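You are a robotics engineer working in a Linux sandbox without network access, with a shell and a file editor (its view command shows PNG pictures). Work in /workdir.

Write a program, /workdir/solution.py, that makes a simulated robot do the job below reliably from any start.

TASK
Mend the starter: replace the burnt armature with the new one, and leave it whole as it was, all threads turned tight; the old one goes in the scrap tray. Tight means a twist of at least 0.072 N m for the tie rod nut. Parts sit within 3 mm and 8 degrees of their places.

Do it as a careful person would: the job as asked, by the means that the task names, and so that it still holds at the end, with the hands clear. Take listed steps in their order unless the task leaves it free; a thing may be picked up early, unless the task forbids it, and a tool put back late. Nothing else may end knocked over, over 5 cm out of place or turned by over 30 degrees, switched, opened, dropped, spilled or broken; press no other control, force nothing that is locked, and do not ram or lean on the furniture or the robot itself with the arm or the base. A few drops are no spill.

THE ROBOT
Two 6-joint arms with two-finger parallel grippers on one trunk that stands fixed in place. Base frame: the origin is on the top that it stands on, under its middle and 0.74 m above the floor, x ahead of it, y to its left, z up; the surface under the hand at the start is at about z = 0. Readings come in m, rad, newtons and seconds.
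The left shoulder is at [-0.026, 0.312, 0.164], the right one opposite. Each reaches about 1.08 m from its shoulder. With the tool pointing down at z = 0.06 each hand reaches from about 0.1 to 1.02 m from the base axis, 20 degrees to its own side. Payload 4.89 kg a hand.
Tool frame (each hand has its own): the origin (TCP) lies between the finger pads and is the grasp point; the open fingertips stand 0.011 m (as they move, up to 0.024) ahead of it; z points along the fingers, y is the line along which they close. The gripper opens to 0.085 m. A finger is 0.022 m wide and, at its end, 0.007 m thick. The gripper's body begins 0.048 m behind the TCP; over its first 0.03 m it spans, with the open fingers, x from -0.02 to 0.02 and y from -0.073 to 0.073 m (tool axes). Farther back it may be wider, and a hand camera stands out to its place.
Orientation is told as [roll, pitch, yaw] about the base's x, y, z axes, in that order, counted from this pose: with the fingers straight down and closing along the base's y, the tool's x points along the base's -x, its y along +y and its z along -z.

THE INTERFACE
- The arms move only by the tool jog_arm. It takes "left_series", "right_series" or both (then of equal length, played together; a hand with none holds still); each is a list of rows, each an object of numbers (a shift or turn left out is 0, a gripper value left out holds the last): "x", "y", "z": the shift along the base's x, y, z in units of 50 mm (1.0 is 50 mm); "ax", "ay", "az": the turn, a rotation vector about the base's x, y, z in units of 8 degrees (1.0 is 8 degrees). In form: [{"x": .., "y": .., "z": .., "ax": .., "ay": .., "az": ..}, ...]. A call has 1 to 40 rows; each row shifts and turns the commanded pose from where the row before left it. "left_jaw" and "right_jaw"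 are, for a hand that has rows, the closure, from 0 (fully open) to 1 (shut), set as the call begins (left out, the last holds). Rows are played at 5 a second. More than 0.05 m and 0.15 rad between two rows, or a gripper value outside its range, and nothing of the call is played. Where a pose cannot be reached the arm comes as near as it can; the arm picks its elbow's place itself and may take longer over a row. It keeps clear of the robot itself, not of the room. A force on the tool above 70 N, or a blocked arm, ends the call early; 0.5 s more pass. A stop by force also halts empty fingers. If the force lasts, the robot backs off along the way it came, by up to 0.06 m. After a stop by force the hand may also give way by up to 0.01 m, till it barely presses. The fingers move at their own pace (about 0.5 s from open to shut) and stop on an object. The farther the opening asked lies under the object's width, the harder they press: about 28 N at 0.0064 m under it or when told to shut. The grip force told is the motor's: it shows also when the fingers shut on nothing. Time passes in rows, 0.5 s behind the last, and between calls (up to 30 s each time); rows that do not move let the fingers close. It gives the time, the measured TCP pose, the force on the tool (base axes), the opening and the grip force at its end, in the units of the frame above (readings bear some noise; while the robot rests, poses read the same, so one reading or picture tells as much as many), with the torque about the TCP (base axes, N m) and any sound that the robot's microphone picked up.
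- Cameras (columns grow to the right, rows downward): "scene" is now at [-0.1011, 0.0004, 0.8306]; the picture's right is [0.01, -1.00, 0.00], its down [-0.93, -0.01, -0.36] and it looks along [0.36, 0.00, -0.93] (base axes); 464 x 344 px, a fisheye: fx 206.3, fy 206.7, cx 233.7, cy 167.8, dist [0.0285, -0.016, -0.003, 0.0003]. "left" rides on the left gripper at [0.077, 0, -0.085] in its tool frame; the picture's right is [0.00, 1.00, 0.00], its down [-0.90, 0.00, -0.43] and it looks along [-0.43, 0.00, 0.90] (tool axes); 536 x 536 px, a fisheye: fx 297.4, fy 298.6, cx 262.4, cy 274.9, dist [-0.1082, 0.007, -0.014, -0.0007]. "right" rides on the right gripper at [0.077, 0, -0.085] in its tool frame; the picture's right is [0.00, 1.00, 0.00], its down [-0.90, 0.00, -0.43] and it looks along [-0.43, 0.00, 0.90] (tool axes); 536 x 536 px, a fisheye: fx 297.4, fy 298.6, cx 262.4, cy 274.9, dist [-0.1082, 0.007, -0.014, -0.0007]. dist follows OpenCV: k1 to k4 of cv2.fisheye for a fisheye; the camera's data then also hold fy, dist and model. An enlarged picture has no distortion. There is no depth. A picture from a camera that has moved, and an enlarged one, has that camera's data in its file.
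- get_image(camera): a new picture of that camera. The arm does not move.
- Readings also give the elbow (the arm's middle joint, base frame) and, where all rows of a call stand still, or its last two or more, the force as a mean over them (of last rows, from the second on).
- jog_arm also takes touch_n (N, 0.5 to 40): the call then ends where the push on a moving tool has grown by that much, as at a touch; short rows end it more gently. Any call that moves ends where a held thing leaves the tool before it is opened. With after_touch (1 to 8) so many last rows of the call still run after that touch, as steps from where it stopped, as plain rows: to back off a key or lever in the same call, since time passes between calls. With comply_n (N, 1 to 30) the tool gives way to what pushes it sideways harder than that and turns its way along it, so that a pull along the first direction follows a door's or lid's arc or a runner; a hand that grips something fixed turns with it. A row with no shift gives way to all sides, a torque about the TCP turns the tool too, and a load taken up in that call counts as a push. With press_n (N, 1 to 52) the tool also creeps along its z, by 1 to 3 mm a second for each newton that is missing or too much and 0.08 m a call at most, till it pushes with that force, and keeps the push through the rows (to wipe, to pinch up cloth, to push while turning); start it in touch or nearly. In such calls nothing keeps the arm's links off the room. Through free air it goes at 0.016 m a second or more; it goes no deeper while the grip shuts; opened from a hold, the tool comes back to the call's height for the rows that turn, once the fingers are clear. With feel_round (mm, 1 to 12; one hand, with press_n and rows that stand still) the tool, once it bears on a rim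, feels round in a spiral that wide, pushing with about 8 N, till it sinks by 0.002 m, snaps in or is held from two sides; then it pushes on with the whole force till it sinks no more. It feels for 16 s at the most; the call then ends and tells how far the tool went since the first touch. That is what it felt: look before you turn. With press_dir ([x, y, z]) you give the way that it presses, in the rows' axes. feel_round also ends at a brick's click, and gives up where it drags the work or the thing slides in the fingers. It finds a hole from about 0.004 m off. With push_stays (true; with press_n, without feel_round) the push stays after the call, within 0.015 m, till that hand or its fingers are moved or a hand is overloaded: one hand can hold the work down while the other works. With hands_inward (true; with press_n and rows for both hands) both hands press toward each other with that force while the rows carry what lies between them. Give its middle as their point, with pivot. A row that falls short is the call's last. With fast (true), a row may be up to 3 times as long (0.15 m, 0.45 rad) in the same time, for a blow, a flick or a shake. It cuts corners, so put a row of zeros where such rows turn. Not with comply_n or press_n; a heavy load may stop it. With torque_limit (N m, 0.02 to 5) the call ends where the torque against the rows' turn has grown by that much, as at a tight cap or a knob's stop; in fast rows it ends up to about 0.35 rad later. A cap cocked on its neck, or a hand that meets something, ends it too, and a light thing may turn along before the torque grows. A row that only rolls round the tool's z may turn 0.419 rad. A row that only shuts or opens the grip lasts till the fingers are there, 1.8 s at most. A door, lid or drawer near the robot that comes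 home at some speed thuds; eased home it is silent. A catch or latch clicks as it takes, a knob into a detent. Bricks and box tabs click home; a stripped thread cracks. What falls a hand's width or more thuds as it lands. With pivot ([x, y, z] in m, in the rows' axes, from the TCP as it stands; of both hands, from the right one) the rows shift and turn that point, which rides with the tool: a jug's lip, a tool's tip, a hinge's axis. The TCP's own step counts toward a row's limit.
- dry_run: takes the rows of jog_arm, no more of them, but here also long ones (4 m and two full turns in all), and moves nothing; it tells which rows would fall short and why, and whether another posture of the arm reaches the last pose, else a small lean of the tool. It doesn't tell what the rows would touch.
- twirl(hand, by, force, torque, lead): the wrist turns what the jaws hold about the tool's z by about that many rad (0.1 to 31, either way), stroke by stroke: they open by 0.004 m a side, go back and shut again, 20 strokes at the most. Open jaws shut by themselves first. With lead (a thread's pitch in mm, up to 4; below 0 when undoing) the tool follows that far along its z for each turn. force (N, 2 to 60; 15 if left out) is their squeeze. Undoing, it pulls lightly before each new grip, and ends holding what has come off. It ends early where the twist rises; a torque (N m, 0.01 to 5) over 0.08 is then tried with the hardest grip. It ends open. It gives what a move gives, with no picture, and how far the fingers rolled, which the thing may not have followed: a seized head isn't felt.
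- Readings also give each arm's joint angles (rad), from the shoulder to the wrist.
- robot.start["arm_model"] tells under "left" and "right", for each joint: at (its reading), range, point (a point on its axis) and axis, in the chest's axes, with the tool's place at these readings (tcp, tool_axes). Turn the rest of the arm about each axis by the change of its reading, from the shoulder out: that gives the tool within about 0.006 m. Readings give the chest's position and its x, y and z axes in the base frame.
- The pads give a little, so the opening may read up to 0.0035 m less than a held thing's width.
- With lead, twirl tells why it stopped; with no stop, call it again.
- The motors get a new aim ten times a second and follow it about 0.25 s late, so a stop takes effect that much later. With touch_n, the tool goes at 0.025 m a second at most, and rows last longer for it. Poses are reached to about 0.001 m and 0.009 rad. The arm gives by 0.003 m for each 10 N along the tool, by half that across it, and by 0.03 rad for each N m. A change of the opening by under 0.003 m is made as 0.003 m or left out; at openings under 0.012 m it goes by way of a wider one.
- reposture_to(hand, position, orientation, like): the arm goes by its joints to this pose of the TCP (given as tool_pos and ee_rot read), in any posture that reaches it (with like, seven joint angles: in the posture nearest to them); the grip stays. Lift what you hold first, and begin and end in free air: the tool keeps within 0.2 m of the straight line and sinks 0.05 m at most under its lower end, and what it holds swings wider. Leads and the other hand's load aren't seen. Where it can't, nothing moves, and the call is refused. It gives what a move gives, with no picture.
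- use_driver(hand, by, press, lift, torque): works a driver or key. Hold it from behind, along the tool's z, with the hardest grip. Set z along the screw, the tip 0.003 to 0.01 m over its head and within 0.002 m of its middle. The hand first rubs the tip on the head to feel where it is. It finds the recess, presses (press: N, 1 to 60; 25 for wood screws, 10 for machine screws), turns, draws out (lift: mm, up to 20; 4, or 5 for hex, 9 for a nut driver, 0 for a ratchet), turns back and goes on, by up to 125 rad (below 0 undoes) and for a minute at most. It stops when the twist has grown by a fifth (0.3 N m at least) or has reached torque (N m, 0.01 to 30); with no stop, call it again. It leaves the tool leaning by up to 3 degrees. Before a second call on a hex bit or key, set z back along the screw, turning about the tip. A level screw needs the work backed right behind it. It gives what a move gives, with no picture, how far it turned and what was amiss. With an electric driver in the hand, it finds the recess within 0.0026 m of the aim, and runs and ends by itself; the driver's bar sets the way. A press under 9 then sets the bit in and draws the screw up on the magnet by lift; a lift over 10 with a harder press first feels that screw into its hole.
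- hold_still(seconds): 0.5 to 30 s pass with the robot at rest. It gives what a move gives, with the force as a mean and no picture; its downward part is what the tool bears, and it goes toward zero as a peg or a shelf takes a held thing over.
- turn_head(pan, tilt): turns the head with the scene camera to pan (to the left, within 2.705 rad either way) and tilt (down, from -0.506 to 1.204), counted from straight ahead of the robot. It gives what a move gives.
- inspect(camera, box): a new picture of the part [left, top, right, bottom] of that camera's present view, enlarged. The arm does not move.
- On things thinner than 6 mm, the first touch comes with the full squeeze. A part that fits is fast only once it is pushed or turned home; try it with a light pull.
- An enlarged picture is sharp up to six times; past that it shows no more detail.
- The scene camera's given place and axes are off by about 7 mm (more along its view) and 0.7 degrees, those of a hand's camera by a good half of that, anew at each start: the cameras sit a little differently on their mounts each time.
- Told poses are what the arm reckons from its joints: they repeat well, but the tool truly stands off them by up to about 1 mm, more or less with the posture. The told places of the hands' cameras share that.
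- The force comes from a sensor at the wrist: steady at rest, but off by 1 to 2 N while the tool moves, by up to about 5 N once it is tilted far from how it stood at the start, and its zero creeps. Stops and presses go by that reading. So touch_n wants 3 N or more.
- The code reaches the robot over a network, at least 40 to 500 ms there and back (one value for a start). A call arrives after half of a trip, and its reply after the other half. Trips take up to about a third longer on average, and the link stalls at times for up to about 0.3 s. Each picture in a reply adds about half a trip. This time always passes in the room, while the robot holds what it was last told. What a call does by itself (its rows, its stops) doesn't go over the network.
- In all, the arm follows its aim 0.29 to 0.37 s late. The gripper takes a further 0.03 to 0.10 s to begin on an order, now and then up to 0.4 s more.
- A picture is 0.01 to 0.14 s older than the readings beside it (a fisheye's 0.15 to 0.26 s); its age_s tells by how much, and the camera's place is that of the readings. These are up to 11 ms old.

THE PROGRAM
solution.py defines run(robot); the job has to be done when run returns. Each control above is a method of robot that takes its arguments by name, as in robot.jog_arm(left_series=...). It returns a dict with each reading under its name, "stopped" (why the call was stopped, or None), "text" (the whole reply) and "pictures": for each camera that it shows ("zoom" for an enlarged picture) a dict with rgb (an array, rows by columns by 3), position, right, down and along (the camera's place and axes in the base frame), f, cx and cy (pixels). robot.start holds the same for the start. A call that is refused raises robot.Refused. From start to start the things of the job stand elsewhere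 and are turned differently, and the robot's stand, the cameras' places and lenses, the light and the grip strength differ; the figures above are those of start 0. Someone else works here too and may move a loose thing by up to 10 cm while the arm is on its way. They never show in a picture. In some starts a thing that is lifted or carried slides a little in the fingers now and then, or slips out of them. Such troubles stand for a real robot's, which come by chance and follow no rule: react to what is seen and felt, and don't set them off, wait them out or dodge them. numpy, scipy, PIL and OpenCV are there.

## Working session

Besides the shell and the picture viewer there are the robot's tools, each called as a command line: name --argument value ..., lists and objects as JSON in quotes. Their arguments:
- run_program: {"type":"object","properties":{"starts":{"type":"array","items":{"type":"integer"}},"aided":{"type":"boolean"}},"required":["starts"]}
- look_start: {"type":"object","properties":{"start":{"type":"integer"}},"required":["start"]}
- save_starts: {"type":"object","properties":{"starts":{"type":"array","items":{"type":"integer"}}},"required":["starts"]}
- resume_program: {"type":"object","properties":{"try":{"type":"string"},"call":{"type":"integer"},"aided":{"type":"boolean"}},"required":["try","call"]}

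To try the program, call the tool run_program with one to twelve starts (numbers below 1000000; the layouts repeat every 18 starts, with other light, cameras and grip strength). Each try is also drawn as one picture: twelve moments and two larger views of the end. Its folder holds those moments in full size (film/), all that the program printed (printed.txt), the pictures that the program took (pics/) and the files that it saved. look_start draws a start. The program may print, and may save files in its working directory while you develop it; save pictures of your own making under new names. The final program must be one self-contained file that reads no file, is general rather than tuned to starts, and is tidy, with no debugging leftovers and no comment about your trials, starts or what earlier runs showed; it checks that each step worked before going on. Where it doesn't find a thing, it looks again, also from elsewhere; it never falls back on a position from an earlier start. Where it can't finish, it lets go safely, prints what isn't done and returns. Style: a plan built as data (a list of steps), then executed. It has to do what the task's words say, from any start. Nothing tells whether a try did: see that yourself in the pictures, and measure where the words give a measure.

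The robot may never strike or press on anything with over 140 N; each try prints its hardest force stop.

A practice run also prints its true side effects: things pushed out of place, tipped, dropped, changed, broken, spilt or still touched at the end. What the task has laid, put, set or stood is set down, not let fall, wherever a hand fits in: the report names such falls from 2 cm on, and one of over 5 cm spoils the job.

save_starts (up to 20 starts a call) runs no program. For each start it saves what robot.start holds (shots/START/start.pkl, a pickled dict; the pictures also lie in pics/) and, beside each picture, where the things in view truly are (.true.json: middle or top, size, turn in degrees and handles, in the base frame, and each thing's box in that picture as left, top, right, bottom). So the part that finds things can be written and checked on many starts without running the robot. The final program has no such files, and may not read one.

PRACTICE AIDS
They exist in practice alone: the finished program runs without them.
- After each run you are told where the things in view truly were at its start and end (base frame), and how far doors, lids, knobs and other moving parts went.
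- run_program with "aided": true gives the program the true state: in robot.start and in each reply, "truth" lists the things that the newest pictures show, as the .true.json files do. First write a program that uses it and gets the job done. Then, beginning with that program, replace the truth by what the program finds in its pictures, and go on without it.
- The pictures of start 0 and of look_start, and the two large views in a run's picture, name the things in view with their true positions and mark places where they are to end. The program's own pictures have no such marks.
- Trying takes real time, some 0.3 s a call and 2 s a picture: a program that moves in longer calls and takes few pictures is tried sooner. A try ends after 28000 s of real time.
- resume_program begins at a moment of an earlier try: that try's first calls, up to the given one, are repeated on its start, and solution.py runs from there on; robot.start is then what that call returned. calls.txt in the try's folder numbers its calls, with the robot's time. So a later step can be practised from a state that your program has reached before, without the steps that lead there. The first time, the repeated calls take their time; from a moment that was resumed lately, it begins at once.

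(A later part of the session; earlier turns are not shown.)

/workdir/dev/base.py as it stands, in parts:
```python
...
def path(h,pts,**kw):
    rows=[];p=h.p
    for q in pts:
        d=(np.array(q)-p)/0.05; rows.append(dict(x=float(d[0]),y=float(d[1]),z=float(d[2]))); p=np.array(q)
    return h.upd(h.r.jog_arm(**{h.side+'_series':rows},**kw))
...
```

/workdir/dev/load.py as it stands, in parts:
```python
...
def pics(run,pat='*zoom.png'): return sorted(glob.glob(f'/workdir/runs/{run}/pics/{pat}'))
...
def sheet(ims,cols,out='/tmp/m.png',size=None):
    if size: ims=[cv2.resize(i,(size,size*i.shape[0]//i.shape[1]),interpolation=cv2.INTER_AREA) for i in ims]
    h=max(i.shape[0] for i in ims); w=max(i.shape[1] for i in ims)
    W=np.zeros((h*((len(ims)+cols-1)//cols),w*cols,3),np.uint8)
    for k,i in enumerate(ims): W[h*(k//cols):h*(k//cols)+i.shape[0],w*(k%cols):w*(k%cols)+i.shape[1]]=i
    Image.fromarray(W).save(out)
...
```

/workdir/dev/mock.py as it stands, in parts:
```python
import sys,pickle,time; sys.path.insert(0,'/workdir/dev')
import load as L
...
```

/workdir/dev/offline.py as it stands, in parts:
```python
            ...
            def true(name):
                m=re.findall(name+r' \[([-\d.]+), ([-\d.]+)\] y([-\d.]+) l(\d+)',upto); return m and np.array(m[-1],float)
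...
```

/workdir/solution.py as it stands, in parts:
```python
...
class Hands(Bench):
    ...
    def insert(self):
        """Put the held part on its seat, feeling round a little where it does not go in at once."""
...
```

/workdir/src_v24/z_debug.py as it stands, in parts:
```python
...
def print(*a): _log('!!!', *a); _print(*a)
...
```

run_program --starts '[124,113,129,131,133,135,137,138,140,141,142,143]'

```text
start 124: the program ran to its end; ended at 1922 s after 933 calls; force stops 0; side effects: none; picture: runs/032_start124/film.png
truly, at the start (base frame, m): new armature middle [0.307, -0.309, 0.054], turned -8.0 degrees; brush plate middle [0.305, -0.435, 0.099], turned -90.0 degrees; end cover middle [0.305, -0.435, 0.118], turned -90.0 degrees; tie rod nut middle [0.305, -0.396, 0.134], turned -90.0 degrees; tie rod nut middle [0.305, -0.474, 0.134], turned -90.0 degrees; scrap top [0.318, -0.61, 0.004], turned -98.0 degrees; thrust collar middle [0.41, -0.023, 0.022], turned -90.0 degrees; thrust collar middle [0.41, -0.085, 0.022], turned -90.0 degrees; bronze bush middle [0.405, 0.038, 0.02], turned -90.0 degrees; mainshaft leaflet middle [0.609, 0.15, 0.133], turned -90.0 degrees; black gear middle [0.327, -0.065, 0.019], turned -90.0 degrees; scrap tray middle [0.318, -0.61, 0.02], turned -98.0 degrees; small splined gear middle [0.32, 0.03, 0.019], turned -90.0 degrees; gearbox mainshaft middle [0.315, 0.15, 0.104], turned -90.0 degrees; armature stand middle [0.39, -0.24, 0.015], turned -90.0 degrees
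truly, at the end (base frame, m): new armature middle [0.305, -0.434, 0.067], turned -53.0 degrees; brush plate middle [0.305, -0.434, 0.099], turned 91.0 degrees; end cover middle [0.304, -0.434, 0.118], turned -90.0 degrees; tie rod nut middle [0.304, -0.395, 0.134], turned 92.0 degrees; tie rod nut middle [0.305, -0.473, 0.134], turned -165.0 degrees; burnt armature middle [0.321, -0.596, 0.023], turned 151.0 degrees; scrap top [0.318, -0.611, 0.004], turned -98.0 degrees; gearbox mainshaft middle [0.315, 0.15, 0.104], turned -90.0 degrees; double sliding gear middle [0.32, 0.27, 0.029], turned -90.0 degrees; bronze bush middle [0.405, 0.038, 0.02], turned -90.0 degrees; small splined gear middle [0.32, 0.03, 0.019], turned -90.0 degrees; mainshaft leaflet middle [0.609, 0.15, 0.133], turned -90.0 degrees; thrust collar middle [0.41, -0.023, 0.022], turned -90.0 degrees; seal sleeve middle [0.23, 0.025, 0.017], turned -90.0 degrees; black gear middle [0.327, -0.065, 0.019], turned -90.0 degrees; large golden gear middle [0.327, 0.365, 0.019], turned -90.0 degrees
remove: the right arm was stopped: stopped in row 8 (right hand): the held thing left the tool; the commanded pose is now the measured one
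fit: the brush plate has slipped
fit: the right arm was stopped: stopped in row 22 (right hand): the arm was blocked (arm near the robot's body); the commanded pose is now the measured one
fit: the right arm has no room to take the brush plate
fit: the brush plate has slipped
The first nut is tight at 0.125 N m.
The second nut is tight at 0.110 N m.
The starter is mended and the burnt armature is in the scrap tray.

start 113: the program ran to its end; ended at 1750 s after 835 calls; force stops 0; side effects: none; picture: runs/032_start113/film.png
truly, at the start (base frame, m): new armature middle [0.464, -0.311, 0.054], turned 141.0 degrees; brush plate middle [0.355, -0.385, 0.099], turned -90.0 degrees; end cover middle [0.355, -0.385, 0.118], turned -90.0 degrees; tie rod nut middle [0.355, -0.346, 0.134], turned -90.0 degrees; tie rod nut middle [0.355, -0.424, 0.134], turned -90.0 degrees; scrap top [0.35, -0.57, 0.004], turned -93.0 degrees; black gear middle [0.377, -0.015, 0.019], turned -90.0 degrees; thrust collar middle [0.46, -0.035, 0.022], turned -90.0 degrees; thrust collar middle [0.46, 0.027, 0.022], turned -90.0 degrees; shaft nut middle [0.28, -0.005, 0.018], turned -90.0 degrees; scrap tray middle [0.35, -0.57, 0.02], turned -93.0 degrees; small splined gear middle [0.37, 0.08, 0.019], turned -90.0 degrees; bronze bush middle [0.455, 0.088, 0.02], turned -90.0 degrees; armature stand middle [0.44, -0.19, 0.015], turned -90.0 degrees; seal sleeve middle [0.28, 0.075, 0.017], turned -90.0 degrees; starter motor leaflet middle [0.628, -0.448, 0.133], turned -94.0 degrees
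truly, at the end (base frame, m): new armature middle [0.354, -0.385, 0.067], turned 55.0 degrees; brush plate middle [0.354, -0.385, 0.099], turned -90.0 degrees; end cover middle [0.354, -0.384, 0.118], turned -90.0 degrees; tie rod nut middle [0.354, -0.346, 0.134], turned 104.0 degrees; tie rod nut middle [0.354, -0.424, 0.134], turned -46.0 degrees; burnt armature middle [0.344, -0.558, 0.024], turned 26.0 degrees; scrap top [0.35, -0.571, 0.004], turned -93.0 degrees; gearbox mainshaft middle [0.365, 0.2, 0.104], turned -90.0 degrees; small splined gear middle [0.37, 0.08, 0.019], turned -90.0 degrees; seal sleeve middle [0.28, 0.075, 0.017], turned -90.0 degrees; bronze bush middle [0.455, 0.088, 0.02], turned -90.0 degrees; double sliding gear middle [0.37, 0.32, 0.029], turned -90.0 degrees; thrust collar middle [0.46, 0.027, 0.022], turned -90.0 degrees; black gear middle [0.377, -0.015, 0.019], turned -90.0 degrees; shaft nut middle [0.28, -0.005, 0.018], turned -90.0 degrees; thrust collar middle [0.46, -0.035, 0.022], turned -90.0 degrees
scrap: the burnt armature does not lie down
scrap: the burnt armature does not lie down
fit: the new armature has slipped
fit: the end cover is no longer there
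The first nut is tight at 0.138 N m.
The second nut is tight at 0.100 N m.
The starter is mended and the burnt armature is in the scrap tray.

start 129: the program ran to its end; ended at 1505 s after 659 calls; force stops 0; side effects: none; picture: runs/032_start129/film.png
truly, at the start (base frame, m): new armature middle [0.246, -0.083, 0.054], turned -14.0 degrees; brush plate middle [0.305, -0.235, 0.099], turned -90.0 degrees; end cover middle [0.305, -0.235, 0.118], turned -90.0 degrees; tie rod nut middle [0.305, -0.196, 0.134], turned -90.0 degrees; tie rod nut middle [0.305, -0.274, 0.134], turned -90.0 degrees; scrap top [0.371, -0.419, 0.004], turned -99.0 degrees; starter motor leaflet middle [0.586, -0.26, 0.133], turned -87.0 degrees; thrust collar middle [0.41, 0.115, 0.022], turned -90.0 degrees; armature stand middle [0.39, -0.04, 0.015], turned -90.0 degrees; starter case middle [0.305, -0.235, 0.071], turned -90.0 degrees; scrap tray middle [0.371, -0.419, 0.02], turned -99.0 degrees; thrust collar middle [0.41, 0.177, 0.022], turned -90.0 degrees; black gear middle [0.327, 0.135, 0.019], turned -90.0 degrees; bronze bush middle [0.405, 0.238, 0.02], turned -90.0 degrees; mainshaft leaflet middle [0.609, 0.35, 0.133], turned -90.0 degrees
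truly, at the end (base frame, m): new armature middle [0.305, -0.234, 0.067], turned -59.0 degrees; brush plate middle [0.305, -0.235, 0.099], turned -89.0 degrees; end cover middle [0.305, -0.234, 0.118], turned -91.0 degrees; tie rod nut middle [0.305, -0.196, 0.134], turned 157.0 degrees; tie rod nut middle [0.305, -0.274, 0.134], turned 130.0 degrees; burnt armature middle [0.376, -0.408, 0.024], turned -9.0 degrees; scrap top [0.371, -0.419, 0.004], turned -99.0 degrees; black gear middle [0.327, 0.135, 0.019], turned -90.0 degrees; thrust collar middle [0.41, 0.177, 0.022], turned -90.0 degrees; thrust collar middle [0.41, 0.115, 0.022], turned -90.0 degrees; small splined gear middle [0.32, 0.23, 0.019], turned -90.0 degrees; bronze bush middle [0.405, 0.238, 0.02], turned -90.0 degrees; shaft nut middle [0.23, 0.145, 0.018], turned -90.0 degrees; seal sleeve middle [0.23, 0.225, 0.017], turned -90.0 degrees; gearbox mainshaft middle [0.315, 0.35, 0.104], turned -90.0 degrees; armature stand middle [0.39, -0.04, 0.015], turned -90.0 degrees
The first nut is tight at 0.122 N m.
The second nut is tight at 0.110 N m.
The starter is mended and the burnt armature is in the scrap tray.

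start 131: the program ran to its end; ended at 1552 s after 674 calls; force stops 0; side effects: none; picture: runs/032_start131/film.png
truly, at the start (base frame, m): new armature middle [0.464, -0.311, 0.054], turned 141.0 degrees; brush plate middle [0.355, -0.385, 0.099], turned -90.0 degrees; end cover middle [0.355, -0.385, 0.118], turned -90.0 degrees; tie rod nut middle [0.355, -0.346, 0.134], turned -90.0 degrees; tie rod nut middle [0.355, -0.424, 0.134], turned -90.0 degrees; scrap top [0.35, -0.57, 0.004], turned -93.0 degrees; black gear middle [0.377, -0.015, 0.019], turned -90.0 degrees; thrust collar middle [0.46, -0.035, 0.022], turned -90.0 degrees; thrust collar middle [0.46, 0.027, 0.022], turned -90.0 degrees; shaft nut middle [0.28, -0.005, 0.018], turned -90.0 degrees; small splined gear middle [0.37, 0.08, 0.019], turned -90.0 degrees; bronze bush middle [0.455, 0.088, 0.02], turned -90.0 degrees; seal sleeve middle [0.28, 0.075, 0.017], turned -90.0 degrees; armature stand middle [0.44, -0.19, 0.015], turned -90.0 degrees; starter case middle [0.355, -0.385, 0.071], turned -90.0 degrees; starter motor leaflet middle [0.628, -0.448, 0.133], turned -94.0 degrees
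truly, at the end (base frame, m): new armature middle [0.354, -0.385, 0.067], turned 51.0 degrees; brush plate middle [0.354, -0.384, 0.099], turned -91.0 degrees; end cover middle [0.354, -0.384, 0.118], turned -90.0 degrees; tie rod nut middle [0.355, -0.346, 0.134], turned 151.0 degrees; tie rod nut middle [0.355, -0.424, 0.134], turned 71.0 degrees; burnt armature middle [0.342, -0.556, 0.024], turned 26.0 degrees; scrap top [0.352, -0.574, 0.004], turned -93.0 degrees; gearbox mainshaft middle [0.365, 0.2, 0.104], turned -90.0 degrees; small splined gear middle [0.37, 0.08, 0.019], turned -90.0 degrees; seal sleeve middle [0.28, 0.075, 0.017], turned -90.0 degrees; bronze bush middle [0.455, 0.088, 0.02], turned -90.0 degrees; double sliding gear middle [0.37, 0.32, 0.029], turned -90.0 degrees; thrust collar middle [0.46, 0.027, 0.022], turned -90.0 degrees; black gear middle [0.377, -0.015, 0.019], turned -90.0 degrees; shaft nut middle [0.28, -0.005, 0.018], turned -90.0 degrees; thrust collar middle [0.46, -0.035, 0.022], turned -90.0 degrees
scrap: the burnt armature has slipped
The first nut is tight at 0.152 N m.
The second nut is tight at 0.122 N m.
The starter is mended and the burnt armature is in the scrap tray.

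start 133: the program ran to its end; ended at 1772 s after 800 calls; force stops 0; side effects: none; picture: runs/032_start133/film.png
truly, at the start (base frame, m): new armature middle [0.141, -0.236, 0.054], turned 138.0 degrees; brush plate middle [0.255, -0.235, 0.099], turned -90.0 degrees; end cover middle [0.255, -0.235, 0.118], turned -90.0 degrees; tie rod nut middle [0.255, -0.196, 0.134], turned -90.0 degrees; tie rod nut middle [0.255, -0.274, 0.134], turned -90.0 degrees; scrap top [0.281, -0.397, 0.004], turned -91.0 degrees; starter motor leaflet middle [0.532, -0.254, 0.133], turned -88.0 degrees; starter case middle [0.255, -0.235, 0.071], turned -90.0 degrees; scrap tray middle [0.281, -0.397, 0.02], turned -91.0 degrees; armature stand middle [0.34, -0.04, 0.015], turned -90.0 degrees; thrust collar middle [0.36, 0.115, 0.022], turned -90.0 degrees; thrust collar middle [0.36, 0.177, 0.022], turned -90.0 degrees; black gear middle [0.277, 0.135, 0.019], turned -90.0 degrees; bronze bush middle [0.355, 0.238, 0.02], turned -90.0 degrees; shaft nut middle [0.18, 0.145, 0.018], turned -90.0 degrees; small splined gear middle [0.27, 0.23, 0.019], turned -90.0 degrees
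truly, at the end (base frame, m): new armature middle [0.255, -0.234, 0.067], turned 93.0 degrees; brush plate middle [0.255, -0.234, 0.099], turned -90.0 degrees; end cover middle [0.255, -0.234, 0.118], turned 89.0 degrees; tie rod nut middle [0.255, -0.196, 0.134], turned 155.0 degrees; tie rod nut middle [0.255, -0.274, 0.134], turned -121.0 degrees; burnt armature middle [0.285, -0.383, 0.023], turned -174.0 degrees; scrap top [0.281, -0.403, 0.004], turned -91.0 degrees; thrust collar middle [0.36, 0.177, 0.022], turned -90.0 degrees; thrust collar middle [0.36, 0.115, 0.022], turned -90.0 degrees; black gear middle [0.277, 0.135, 0.019], turned -90.0 degrees; bronze bush middle [0.355, 0.238, 0.02], turned -90.0 degrees; small splined gear middle [0.27, 0.23, 0.019], turned -90.0 degrees; shaft nut middle [0.18, 0.145, 0.018], turned -90.0 degrees; gearbox mainshaft middle [0.265, 0.35, 0.104], turned -90.0 degrees; seal sleeve middle [0.18, 0.225, 0.017], turned -90.0 degrees; mainshaft leaflet middle [0.559, 0.35, 0.133], turned -90.0 degrees
fit: the left arm was stopped: stopped in row 6 (left hand): the held thing left the tool; the commanded pose is now the measured one
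fit: the end cover has slipped
The first nut is tight at 0.188 N m.
The second nut is tight at 0.133 N m.
The starter is mended and the burnt armature is in the scrap tray.

start 135: the program ran to its end; ended at 1564 s after 692 calls; force stops 0; side effects: none; picture: runs/032_start135/film.png
truly, at the start (base frame, m): new armature middle [0.423, -0.25, 0.054], turned -19.0 degrees; brush plate middle [0.305, -0.285, 0.099], turned -90.0 degrees; end cover middle [0.305, -0.285, 0.118], turned -90.0 degrees; tie rod nut middle [0.305, -0.246, 0.134], turned -90.0 degrees; tie rod nut middle [0.305, -0.324, 0.134], turned -90.0 degrees; scrap top [0.279, -0.461, 0.004], turned -94.0 degrees; starter motor leaflet middle [0.584, -0.228, 0.133], turned -89.0 degrees; starter case middle [0.305, -0.285, 0.071], turned -90.0 degrees; armature stand middle [0.39, -0.09, 0.015], turned -90.0 degrees; thrust collar middle [0.41, 0.065, 0.022], turned -90.0 degrees; scrap tray middle [0.279, -0.461, 0.02], turned -94.0 degrees; thrust collar middle [0.41, 0.127, 0.022], turned -90.0 degrees; black gear middle [0.327, 0.085, 0.019], turned -90.0 degrees; bronze bush middle [0.405, 0.188, 0.02], turned -90.0 degrees
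truly, at the end (base frame, m): new armature middle [0.304, -0.284, 0.067], turned -65.0 degrees; brush plate middle [0.305, -0.285, 0.099], turned -90.0 degrees; end cover middle [0.304, -0.284, 0.118], turned -91.0 degrees; tie rod nut middle [0.305, -0.245, 0.134], turned -171.0 degrees; tie rod nut middle [0.304, -0.323, 0.134], turned -92.0 degrees; burnt armature middle [0.278, -0.449, 0.024], turned 25.0 degrees; scrap top [0.279, -0.462, 0.004], turned -94.0 degrees; thrust collar middle [0.41, 0.127, 0.022], turned -90.0 degrees; small splined gear middle [0.32, 0.18, 0.019], turned -90.0 degrees; bronze bush middle [0.405, 0.188, 0.02], turned -90.0 degrees; black gear middle [0.327, 0.085, 0.019], turned -90.0 degrees; thrust collar middle [0.41, 0.065, 0.022], turned -90.0 degrees; gearbox mainshaft middle [0.316, 0.297, 0.104], turned -94.0 degrees; seal sleeve middle [0.23, 0.175, 0.017], turned -90.0 degrees; shaft nut middle [0.23, 0.095, 0.018], turned -90.0 degrees; mainshaft leaflet middle [0.609, 0.3, 0.133], turned -90.0 degrees
The first nut is tight at 0.202 N m.
The second nut is tight at 0.128 N m.
The starter is mended and the burnt armature is in the scrap tray.

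start 137: the program ran to its end; ended at 2008 s after 834 calls; force stops 0; side effects: none; picture: runs/032_start137/film.png
truly, at the start (base frame, m): new armature middle [0.173, -0.151, 0.054], turned -172.0 degrees; brush plate middle [0.255, -0.385, 0.099], turned -90.0 degrees; end cover middle [0.255, -0.385, 0.118], turned -90.0 degrees; tie rod nut middle [0.255, -0.346, 0.134], turned -90.0 degrees; tie rod nut middle [0.255, -0.424, 0.134], turned -90.0 degrees; scrap top [0.294, -0.564, 0.004], turned -75.0 degrees; thrust collar middle [0.36, -0.035, 0.022], turned -90.0 degrees; thrust collar middle [0.36, 0.027, 0.022], turned -90.0 degrees; starter motor leaflet middle [0.544, -0.383, 0.133], turned -86.0 degrees; armature stand middle [0.34, -0.19, 0.015], turned -90.0 degrees; black gear middle [0.277, -0.015, 0.019], turned -90.0 degrees; bronze bush middle [0.355, 0.088, 0.02], turned -90.0 degrees; mainshaft leaflet middle [0.559, 0.2, 0.133], turned -90.0 degrees; starter case middle [0.255, -0.385, 0.071], turned -90.0 degrees; small splined gear middle [0.27, 0.08, 0.019], turned -90.0 degrees; scrap tray middle [0.294, -0.564, 0.02], turned -75.0 degrees
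truly, at the end (base frame, m): new armature middle [0.256, -0.385, 0.067], turned 167.0 degrees; brush plate middle [0.255, -0.386, 0.099], turned -90.0 degrees; end cover middle [0.255, -0.385, 0.118], turned -90.0 degrees; tie rod nut middle [0.255, -0.346, 0.134], turned 74.0 degrees; tie rod nut middle [0.256, -0.424, 0.134], turned 37.0 degrees; burnt armature middle [0.293, -0.551, 0.023], turned 160.0 degrees; scrap top [0.293, -0.565, 0.004], turned -75.0 degrees; gearbox mainshaft middle [0.265, 0.2, 0.104], turned -90.0 degrees; mainshaft leaflet middle [0.559, 0.2, 0.133], turned -90.0 degrees; bronze bush middle [0.355, 0.088, 0.02], turned -90.0 degrees; small splined gear middle [0.27, 0.08, 0.019], turned -90.0 degrees; thrust collar middle [0.36, 0.027, 0.022], turned -90.0 degrees; double sliding gear middle [0.27, 0.32, 0.029], turned -90.0 degrees; thrust collar middle [0.36, -0.035, 0.022], turned -90.0 degrees; black gear middle [0.277, -0.015, 0.019], turned -90.0 degrees; seal sleeve middle [0.18, 0.075, 0.017], turned -90.0 degrees
fit: the brush plate is no longer there
The first nut is tight at 0.130 N m.
The second nut is tight at 0.115 N m.
The starter is mended and the burnt armature is in the scrap tray.

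start 138: the program ran to its end; ended at 1594 s after 739 calls; force stops 0; side effects: none; picture: runs/032_start138/film.png
truly, at the start (base frame, m): new armature middle [0.125, -0.169, 0.054], turned -120.0 degrees; brush plate middle [0.255, -0.235, 0.099], turned -90.0 degrees; end cover middle [0.255, -0.235, 0.118], turned -90.0 degrees; tie rod nut middle [0.255, -0.196, 0.134], turned -90.0 degrees; tie rod nut middle [0.255, -0.274, 0.134], turned -90.0 degrees; scrap top [0.267, -0.402, 0.004], turned -88.0 degrees; starter motor leaflet middle [0.537, -0.103, 0.133], turned -90.0 degrees; scrap tray middle [0.267, -0.402, 0.02], turned -88.0 degrees; armature stand middle [0.34, -0.04, 0.015], turned -90.0 degrees; starter case middle [0.255, -0.235, 0.071], turned -90.0 degrees; thrust collar middle [0.36, 0.115, 0.022], turned -90.0 degrees; thrust collar middle [0.36, 0.177, 0.022], turned -90.0 degrees
truly, at the end (base frame, m): brush plate middle [0.256, -0.234, 0.099], turned -90.0 degrees; end cover middle [0.255, -0.233, 0.118], turned -91.0 degrees; tie rod nut middle [0.255, -0.195, 0.134], turned 180.0 degrees; tie rod nut middle [0.255, -0.273, 0.134], turned -91.0 degrees; burnt armature middle [0.275, -0.392, 0.024], turned -25.0 degrees; scrap top [0.266, -0.405, 0.004], turned -88.0 degrees; thrust collar middle [0.36, 0.177, 0.022], turned -90.0 degrees; thrust collar middle [0.36, 0.115, 0.022], turned -90.0 degrees; black gear middle [0.277, 0.135, 0.019], turned -90.0 degrees; bronze bush middle [0.355, 0.238, 0.02], turned -90.0 degrees; small splined gear middle [0.27, 0.23, 0.019], turned -90.0 degrees; shaft nut middle [0.18, 0.145, 0.018], turned -90.0 degrees; gearbox mainshaft middle [0.265, 0.35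, 0.104], turned -90.0 degrees; seal sleeve middle [0.18, 0.225, 0.017], turned -90.0 degrees; mainshaft leaflet middle [0.559, 0.35, 0.133], turned -90.0 degrees; armature stand middle [0.34, -0.04, 0.015], turned -90.0 degrees
The first nut is tight at 0.245 N m.
The second nut is tight at 0.297 N m.
The starter is mended and the burnt armature is in the scrap tray.

start 140: the program ran to its end; ended at 1938 s after 886 calls; force stops 0; side effects: none; picture: runs/032_start140/film.png
truly, at the start (base frame, m): new armature middle [0.257, -0.211, 0.054], turned 112.0 degrees; brush plate middle [0.355, -0.235, 0.099], turned -90.0 degrees; end cover middle [0.355, -0.235, 0.118], turned -90.0 degrees; tie rod nut middle [0.355, -0.196, 0.134], turned -90.0 degrees; tie rod nut middle [0.355, -0.274, 0.134], turned -90.0 degrees; scrap top [0.399, -0.404, 0.004], turned -80.0 degrees; scrap tray middle [0.399, -0.404, 0.02], turned -80.0 degrees; starter case middle [0.355, -0.235, 0.071], turned -90.0 degrees; armature stand middle [0.44, -0.04, 0.015], turned -90.0 degrees; thrust collar middle [0.46, 0.115, 0.022], turned -90.0 degrees; black gear middle [0.377, 0.135, 0.019], turned -90.0 degrees; shaft nut middle [0.28, 0.145, 0.018], turned -90.0 degrees; thrust collar middle [0.46, 0.177, 0.022], turned -90.0 degrees; starter motor leaflet middle [0.616, -0.217, 0.133], turned -91.0 degrees; small splined gear middle [0.37, 0.23, 0.019], turned -90.0 degrees; bronze bush middle [0.455, 0.238, 0.02], turned -90.0 degrees
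truly, at the end (base frame, m): new armature middle [0.355, -0.234, 0.067], turned 67.0 degrees; brush plate middle [0.355, -0.235, 0.099], turned -90.0 degrees; end cover middle [0.355, -0.234, 0.118], turned -90.0 degrees; tie rod nut middle [0.355, -0.196, 0.134], turned 68.0 degrees; tie rod nut middle [0.355, -0.274, 0.134], turned -91.0 degrees; burnt armature middle [0.405, -0.394, 0.024], turned -18.0 degrees; scrap top [0.399, -0.404, 0.004], turned -80.0 degrees; black gear middle [0.377, 0.135, 0.019], turned -90.0 degrees; shaft nut middle [0.28, 0.145, 0.018], turned -90.0 degrees; small splined gear middle [0.37, 0.23, 0.019], turned -90.0 degrees; thrust collar middle [0.46, 0.177, 0.022], turned -90.0 degrees; thrust collar middle [0.46, 0.115, 0.022], turned -90.0 degrees; seal sleeve middle [0.28, 0.225, 0.017], turned -90.0 degrees; bronze bush middle [0.455, 0.238, 0.02], turned -90.0 degrees; gearbox mainshaft middle [0.365, 0.35, 0.104], turned -90.0 degrees; armature stand middle [0.44, -0.04, 0.015], turned -90.0 degrees
The first nut is tight at 0.110 N m.
The second nut is tight at 0.158 N m.
The starter is mended and the burnt armature is in the scrap tray.

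start 141: the program ran to its end; ended at 1817 s after 691 calls; force stops 0; side effects: none; picture: runs/032_start141/film.png
truly, at the start (base frame, m): new armature middle [0.395, -0.418, 0.054], turned 117.0 degrees; brush plate middle [0.255, -0.385, 0.099], turned -90.0 degrees; end cover middle [0.255, -0.385, 0.118], turned -90.0 degrees; tie rod nut middle [0.255, -0.346, 0.134], turned -90.0 degrees; tie rod nut middle [0.255, -0.424, 0.134], turned -90.0 degrees; scrap top [0.305, -0.555, 0.004], turned -84.0 degrees; thrust collar middle [0.36, -0.035, 0.022], turned -90.0 degrees; thrust collar middle [0.36, 0.027, 0.022], turned -90.0 degrees; black gear middle [0.277, -0.015, 0.019], turned -90.0 degrees; bronze bush middle [0.355, 0.088, 0.02], turned -90.0 degrees; starter motor leaflet middle [0.547, -0.397, 0.133], turned -92.0 degrees; small splined gear middle [0.27, 0.08, 0.019], turned -90.0 degrees; armature stand middle [0.34, -0.19, 0.015], turned -90.0 degrees; shaft nut middle [0.18, -0.005, 0.018], turned -90.0 degrees; mainshaft leaflet middle [0.559, 0.2, 0.133], turned -90.0 degrees; seal sleeve middle [0.18, 0.075, 0.017], turned -90.0 degrees
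truly, at the end (base frame, m): new armature middle [0.255, -0.385, 0.067], turned 94.0 degrees; brush plate middle [0.255, -0.386, 0.099], turned -90.0 degrees; end cover middle [0.255, -0.384, 0.118], turned -91.0 degrees; tie rod nut middle [0.255, -0.346, 0.134], turned -164.0 degrees; tie rod nut middle [0.255, -0.424, 0.134], turned -152.0 degrees; burnt armature middle [0.306, -0.543, 0.023], turned -166.0 degrees; scrap top [0.305, -0.556, 0.004], turned -84.0 degrees; gearbox mainshaft middle [0.265, 0.2, 0.104], turned -90.0 degrees; mainshaft leaflet middle [0.559, 0.2, 0.133], turned -90.0 degrees; bronze bush middle [0.355, 0.088, 0.02], turned -90.0 degrees; small splined gear middle [0.27, 0.08, 0.019], turned -90.0 degrees; thrust collar middle [0.36, 0.027, 0.022], turned -90.0 degrees; double sliding gear middle [0.27, 0.32, 0.029], turned -90.0 degrees; thrust collar middle [0.36, -0.035, 0.022], turned -90.0 degrees; black gear middle [0.277, -0.015, 0.019], turned -90.0 degrees; seal sleeve middle [0.18, 0.075, 0.017], turned -90.0 degrees
The first nut is tight at 0.150 N m.
The second nut is tight at 0.223 N m.
The starter is mended and the burnt armature is in the scrap tray.

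start 142: the program ran to its end; ended at 2144 s after 939 calls; force stops 0; side effects: none; picture: runs/032_start142/film.png
truly, at the start (base frame, m): new armature middle [0.307, -0.309, 0.054], turned -8.0 degrees; brush plate middle [0.305, -0.435, 0.099], turned -90.0 degrees; end cover middle [0.305, -0.435, 0.118], turned -90.0 degrees; tie rod nut middle [0.305, -0.396, 0.134], turned -90.0 degrees; tie rod nut middle [0.305, -0.474, 0.134], turned -90.0 degrees; scrap top [0.318, -0.61, 0.004], turned -98.0 degrees; starter case middle [0.305, -0.435, 0.071], turned -90.0 degrees; starter motor leaflet middle [0.567, -0.438, 0.133], turned -92.0 degrees; scrap tray middle [0.318, -0.61, 0.02], turned -98.0 degrees; mainshaft leaflet middle [0.609, 0.15, 0.133], turned -90.0 degrees; armature stand middle [0.39, -0.24, 0.015], turned -90.0 degrees; thrust collar middle [0.41, -0.023, 0.022], turned -90.0 degrees; bronze bush middle [0.405, 0.038, 0.02], turned -90.0 degrees; thrust collar middle [0.41, -0.085, 0.022], turned -90.0 degrees; small splined gear middle [0.32, 0.03, 0.019], turned -90.0 degrees; black gear middle [0.327, -0.065, 0.019], turned -90.0 degrees
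truly, at the end (base frame, m): new armature middle [0.303, -0.434, 0.067], turned -53.0 degrees; brush plate middle [0.303, -0.434, 0.099], turned 90.0 degrees; end cover middle [0.303, -0.434, 0.118], turned -90.0 degrees; tie rod nut middle [0.303, -0.395, 0.134], turned 150.0 degrees; tie rod nut middle [0.304, -0.473, 0.134], turned 8.0 degrees; burnt armature middle [0.324, -0.598, 0.024], turned -21.0 degrees; scrap top [0.318, -0.611, 0.004], turned -98.0 degrees; gearbox mainshaft middle [0.315, 0.15, 0.104], turned -90.0 degrees; double sliding gear middle [0.32, 0.27, 0.029], turned -90.0 degrees; bronze bush middle [0.405, 0.038, 0.02], turned -90.0 degrees; small splined gear middle [0.32, 0.03, 0.019], turned -90.0 degrees; mainshaft leaflet middle [0.609, 0.15, 0.133], turned -90.0 degrees; thrust collar middle [0.41, -0.023, 0.022], turned -90.0 degrees; seal sleeve middle [0.23, 0.025, 0.017], turned -90.0 degrees; black gear middle [0.327, -0.065, 0.019], turned -90.0 degrees; large golden gear middle [0.327, 0.365, 0.019], turned -90.0 degrees
remove: the right arm was stopped: stopped in row 12 (right hand): the held thing left the tool; the commanded pose is now the measured one
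fit: the right arm was stopped: stopped in row 16 (right hand): the held thing left the tool; the commanded pose is now the measured one
fit: the brush plate sticks
fit: the fingers met something on their way to the brush plate
The first nut is tight at 0.170 N m.
The second nut is tight at 0.140 N m.
The starter is mended and the burnt armature is in the scrap tray.

start 143: the program ran to its end; ended at 1862 s after 713 calls; force stops 0; side effects: none; picture: runs/032_start143/film.png
truly, at the start (base frame, m): new armature middle [0.381, -0.259, 0.054], turned 172.0 degrees; brush plate middle [0.255, -0.235, 0.099], turned -90.0 degrees; end cover middle [0.255, -0.235, 0.118], turned -90.0 degrees; tie rod nut middle [0.255, -0.196, 0.134], turned -90.0 degrees; tie rod nut middle [0.255, -0.274, 0.134], turned -90.0 degrees; scrap top [0.352, -0.401, 0.004], turned -88.0 degrees; starter motor leaflet middle [0.56, -0.245, 0.133], turned -87.0 degrees; thrust collar middle [0.36, 0.115, 0.022], turned -90.0 degrees; armature stand middle [0.34, -0.04, 0.015], turned -90.0 degrees; scrap tray middle [0.352, -0.401, 0.02], turned -88.0 degrees; starter case middle [0.255, -0.235, 0.071], turned -90.0 degrees; thrust collar middle [0.36, 0.177, 0.022], turned -90.0 degrees; mainshaft leaflet middle [0.559, 0.35, 0.133], turned -90.0 degrees; black gear middle [0.277, 0.135, 0.019], turned -90.0 degrees; bronze bush middle [0.355, 0.238, 0.02], turned -90.0 degrees
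truly, at the end (base frame, m): new armature middle [0.255, -0.234, 0.067], turned 127.0 degrees; brush plate middle [0.255, -0.235, 0.099], turned -90.0 degrees; end cover middle [0.255, -0.234, 0.118], turned -91.0 degrees; tie rod nut middle [0.255, -0.274, 0.134], turned -90.0 degrees; burnt armature middle [0.365, -0.39, 0.023], turned 161.0 degrees; scrap top [0.352, -0.402, 0.004], turned -88.0 degrees; thrust collar middle [0.36, 0.177, 0.022], turned -90.0 degrees; thrust collar middle [0.36, 0.115, 0.022], turned -90.0 degrees; black gear middle [0.277, 0.135, 0.019], turned -90.0 degrees; bronze bush middle [0.355, 0.238, 0.02], turned -90.0 degrees; small splined gear middle [0.27, 0.23, 0.019], turned -90.0 degrees; shaft nut middle [0.18, 0.145, 0.018], turned -90.0 degrees; gearbox mainshaft middle [0.265, 0.35, 0.104], turned -90.0 degrees; seal sleeve middle [0.18, 0.225, 0.017], turned -90.0 degrees; mainshaft leaflet middle [0.559, 0.35, 0.133], turned -90.0 degrees; armature stand middle [0.34, -0.04, 0.015], turned -90.0 degrees
The first nut is tight at 0.168 N m.
The second nut is tight at 0.188 N m.
The starter is mended and the burnt armature is in the scrap tray.
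```

```bash
cd /workdir; grep -v "is tight" /tmp/upset.txt | uniq | cut -c1-200; cmp solution.py runs/032_start143/solution.py && echo same; cat > /tmp/v.py <<'E'
import sys; sys.path.insert(0,'/workdir/dev')
from load import *
def num(p): return int(os.path.basename(p).split('_')[0])
def im(p,t): 
    i=cv2.resize(np.array(Image.open(p).convert('RGB')),(260,260),interpolation=cv2.INTER_AREA); cv2.putText(i,f'{t}:{num(p)}',(3,16),0,.55,(255,255,0),2); return i
a=sorted(pics('032_start143'),key=num)[-6:]
b=sorted(pics('032_start138'),key=num); print([num(p) for p in b])
b=[p for p in b if 330<num(p)<520][:18]
sheet([im(p,143) for p in a]+[im(p,138) for p in b],6,'/tmp/a.png')
E
python3 /tmp/v.py; ls runs/032_start135/film runs/032_start124/film
```

```text
16 OK right real sim 2250 cpu 78 lean 55 tray room 20.0 lean 30-0 newMr newTr bruMr bruTr endMr endTr firMr firTr secMr secTr ['starter motor leaflet'] {('fit', 'new armature'): ('right', np.float64(-
9 OK left real sim 1919 cpu 76 lean 55 tray room 20.0 lean 30-0 newMl newTl bruTl endTl firMl firTl secTl ['scrap tray'] {('fit', 'new armature'): ('left', np.float64(-0.014), array([ 0.05, -0.18,  0.
same
[7, 12, 19, 24, 29, 36, 41, 45, 51, 55, 60, 73, 77, 92, 97, 118, 124, 128, 132, 144, 148, 165, 169, 192, 197, 201, 212, 221, 226, 230, 242, 252, 257, 261, 265, 277, 292, 297, 301, 305, 309, 314, 327, 329, 344, 349, 353, 358, 366, 368, 380, 384, 388, 392, 397, 407, 409, 421, 425, 429, 433, 438, 452, 461, 465, 475, 479, 493, 497, 511, 515, 519, 524, 528, 533, 544, 557, 561, 574, 578, 592, 596, 608, 612, 616, 620, 645, 649, 720, 724]
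runs/032_start124/film:
00_0s.png
01_22s.png
02_49s.png
03_145s.png
04_287s.png
05_407s.png
06_586s.png
07_725s.png
08_899s.png
09_1254s.png
10_1579s.png
11_1922s.png

runs/032_start135/film:
00_0s.png
01_20s.png
02_41s.png
03_60s.png
04_208s.png
05_312s.png
06_528s.png
07_652s.png
08_809s.png
09_951s.png
10_1234s.png
11_1564s.png
```

View /workdir/runs/032_start135/film.png

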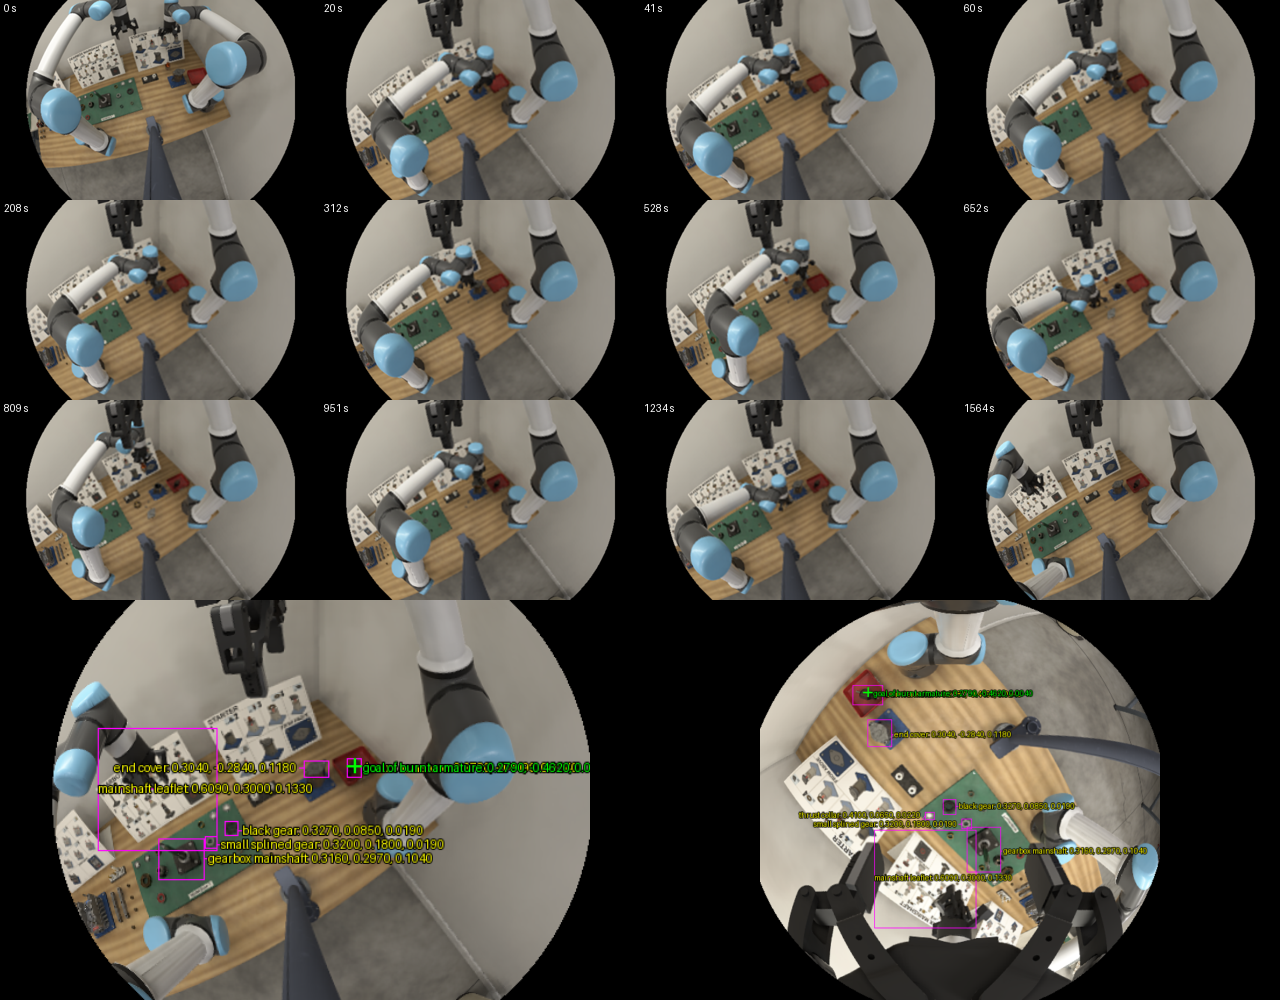

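save_starts --starts '[135]'

```text
shots/135: start.pkl, pics/000_scene.true.json, pics/000_right.true.json, pics/000_left.true.json
```

View /tmp/a.png

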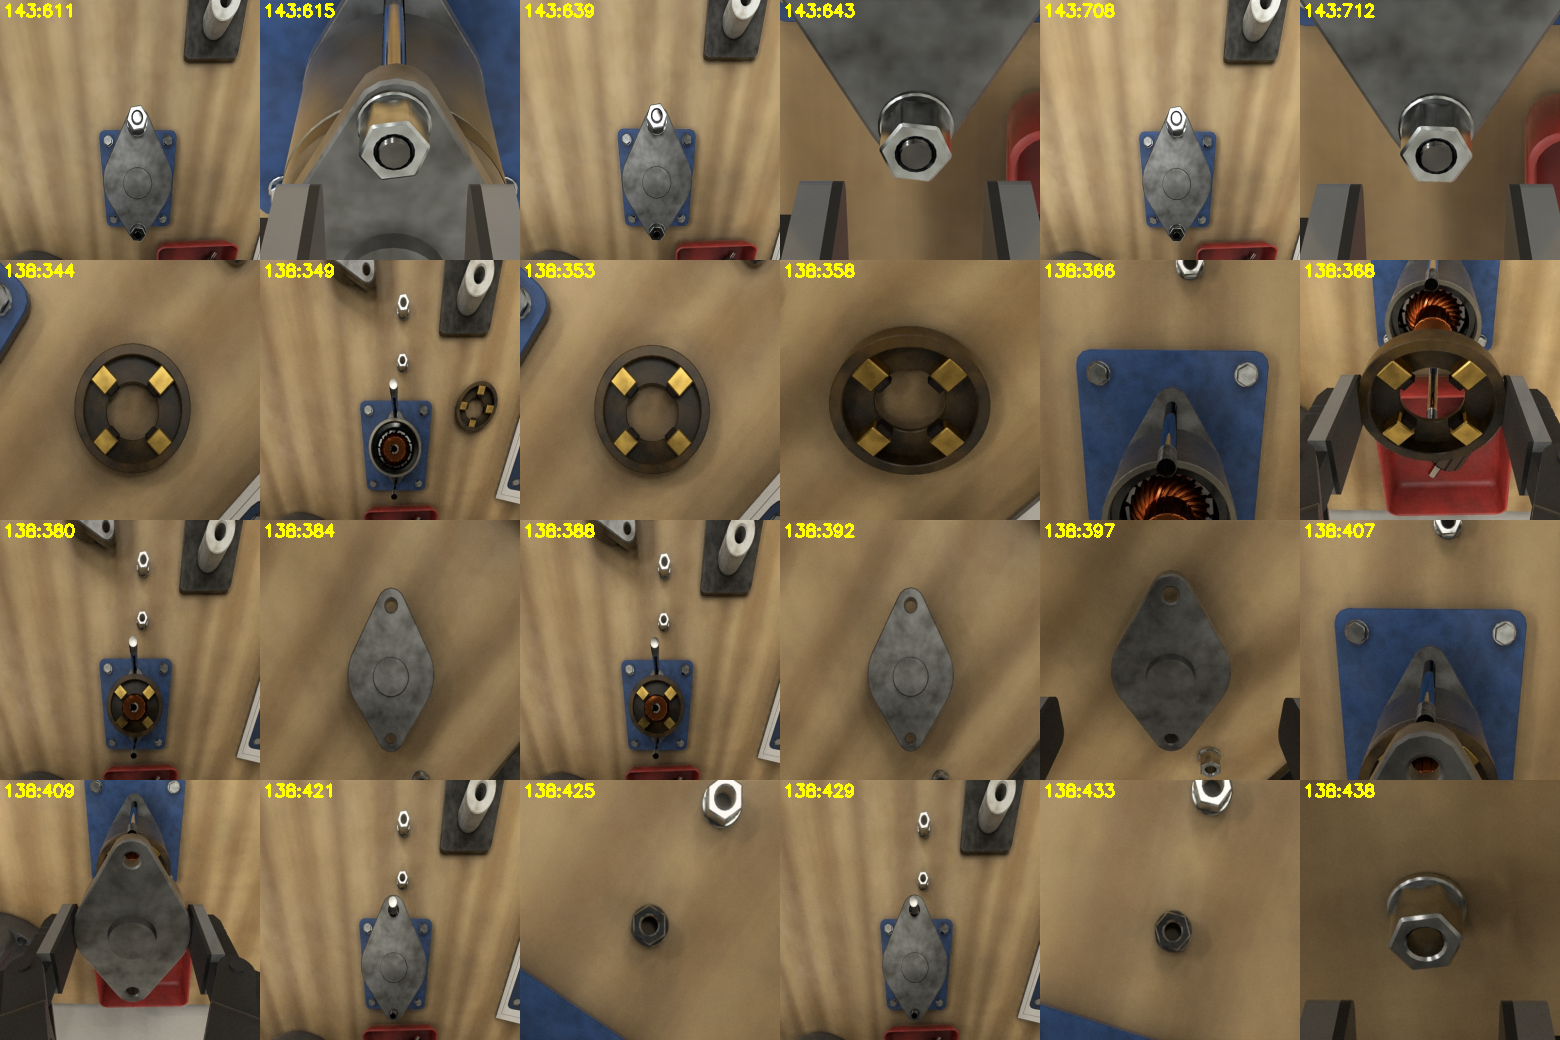

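```bash
cd /workdir; python3 - <<'E'
import json,glob,pickle,numpy as np
for f in glob.glob('shots/135/pics/*.true.json')+glob.glob('shots/9/pics/*.true.json'):
    for t in json.load(open(f))['things']:
        if t['name']=='gearbox mainshaft': print(f,t)
s=pickle.load(open('shots/135/start.pkl','rb')); print({k:v for k,v in s.items() if k.startswith(('left_t','left_e','right_t','left_j'))})
from PIL import Image
import cv2
ims=[]
for f in sorted(glob.glob('runs/032_start135/film/*.png')):
    i=np.array(Image.open(f).convert('RGB')); h,w=i.shape[:2]
    c=cv2.resize(i[int(h*.45):int(h*.85),int(w*.13):int(w*.43)],(380,380),interpolation=cv2.INTER_CUBIC); cv2.putText(c,f.split('/')[-1],(3,16),0,.55,(255,255,0),2); ims.append(c)
print(h,w)
Image.fromarray(np.vstack([np.hstack(ims[k:k+4]) for k in (0,4,8)])).save('/tmp/b.png')
E
```

```text
{'left_tool_pos': [0.4748, -0.0072, 0.4004], 'left_ee_rot': [0.0, 0.0, 0.0], 'left_joint angles': [0.574, 0.222, 0.0, 1.185, 1.407, 1.571, 0.572], 'left_elbow': [0.135, 0.3632, 0.579], 'right_tool_pos': [0.5135, -0.2824, 0.2725]}
400 640
```

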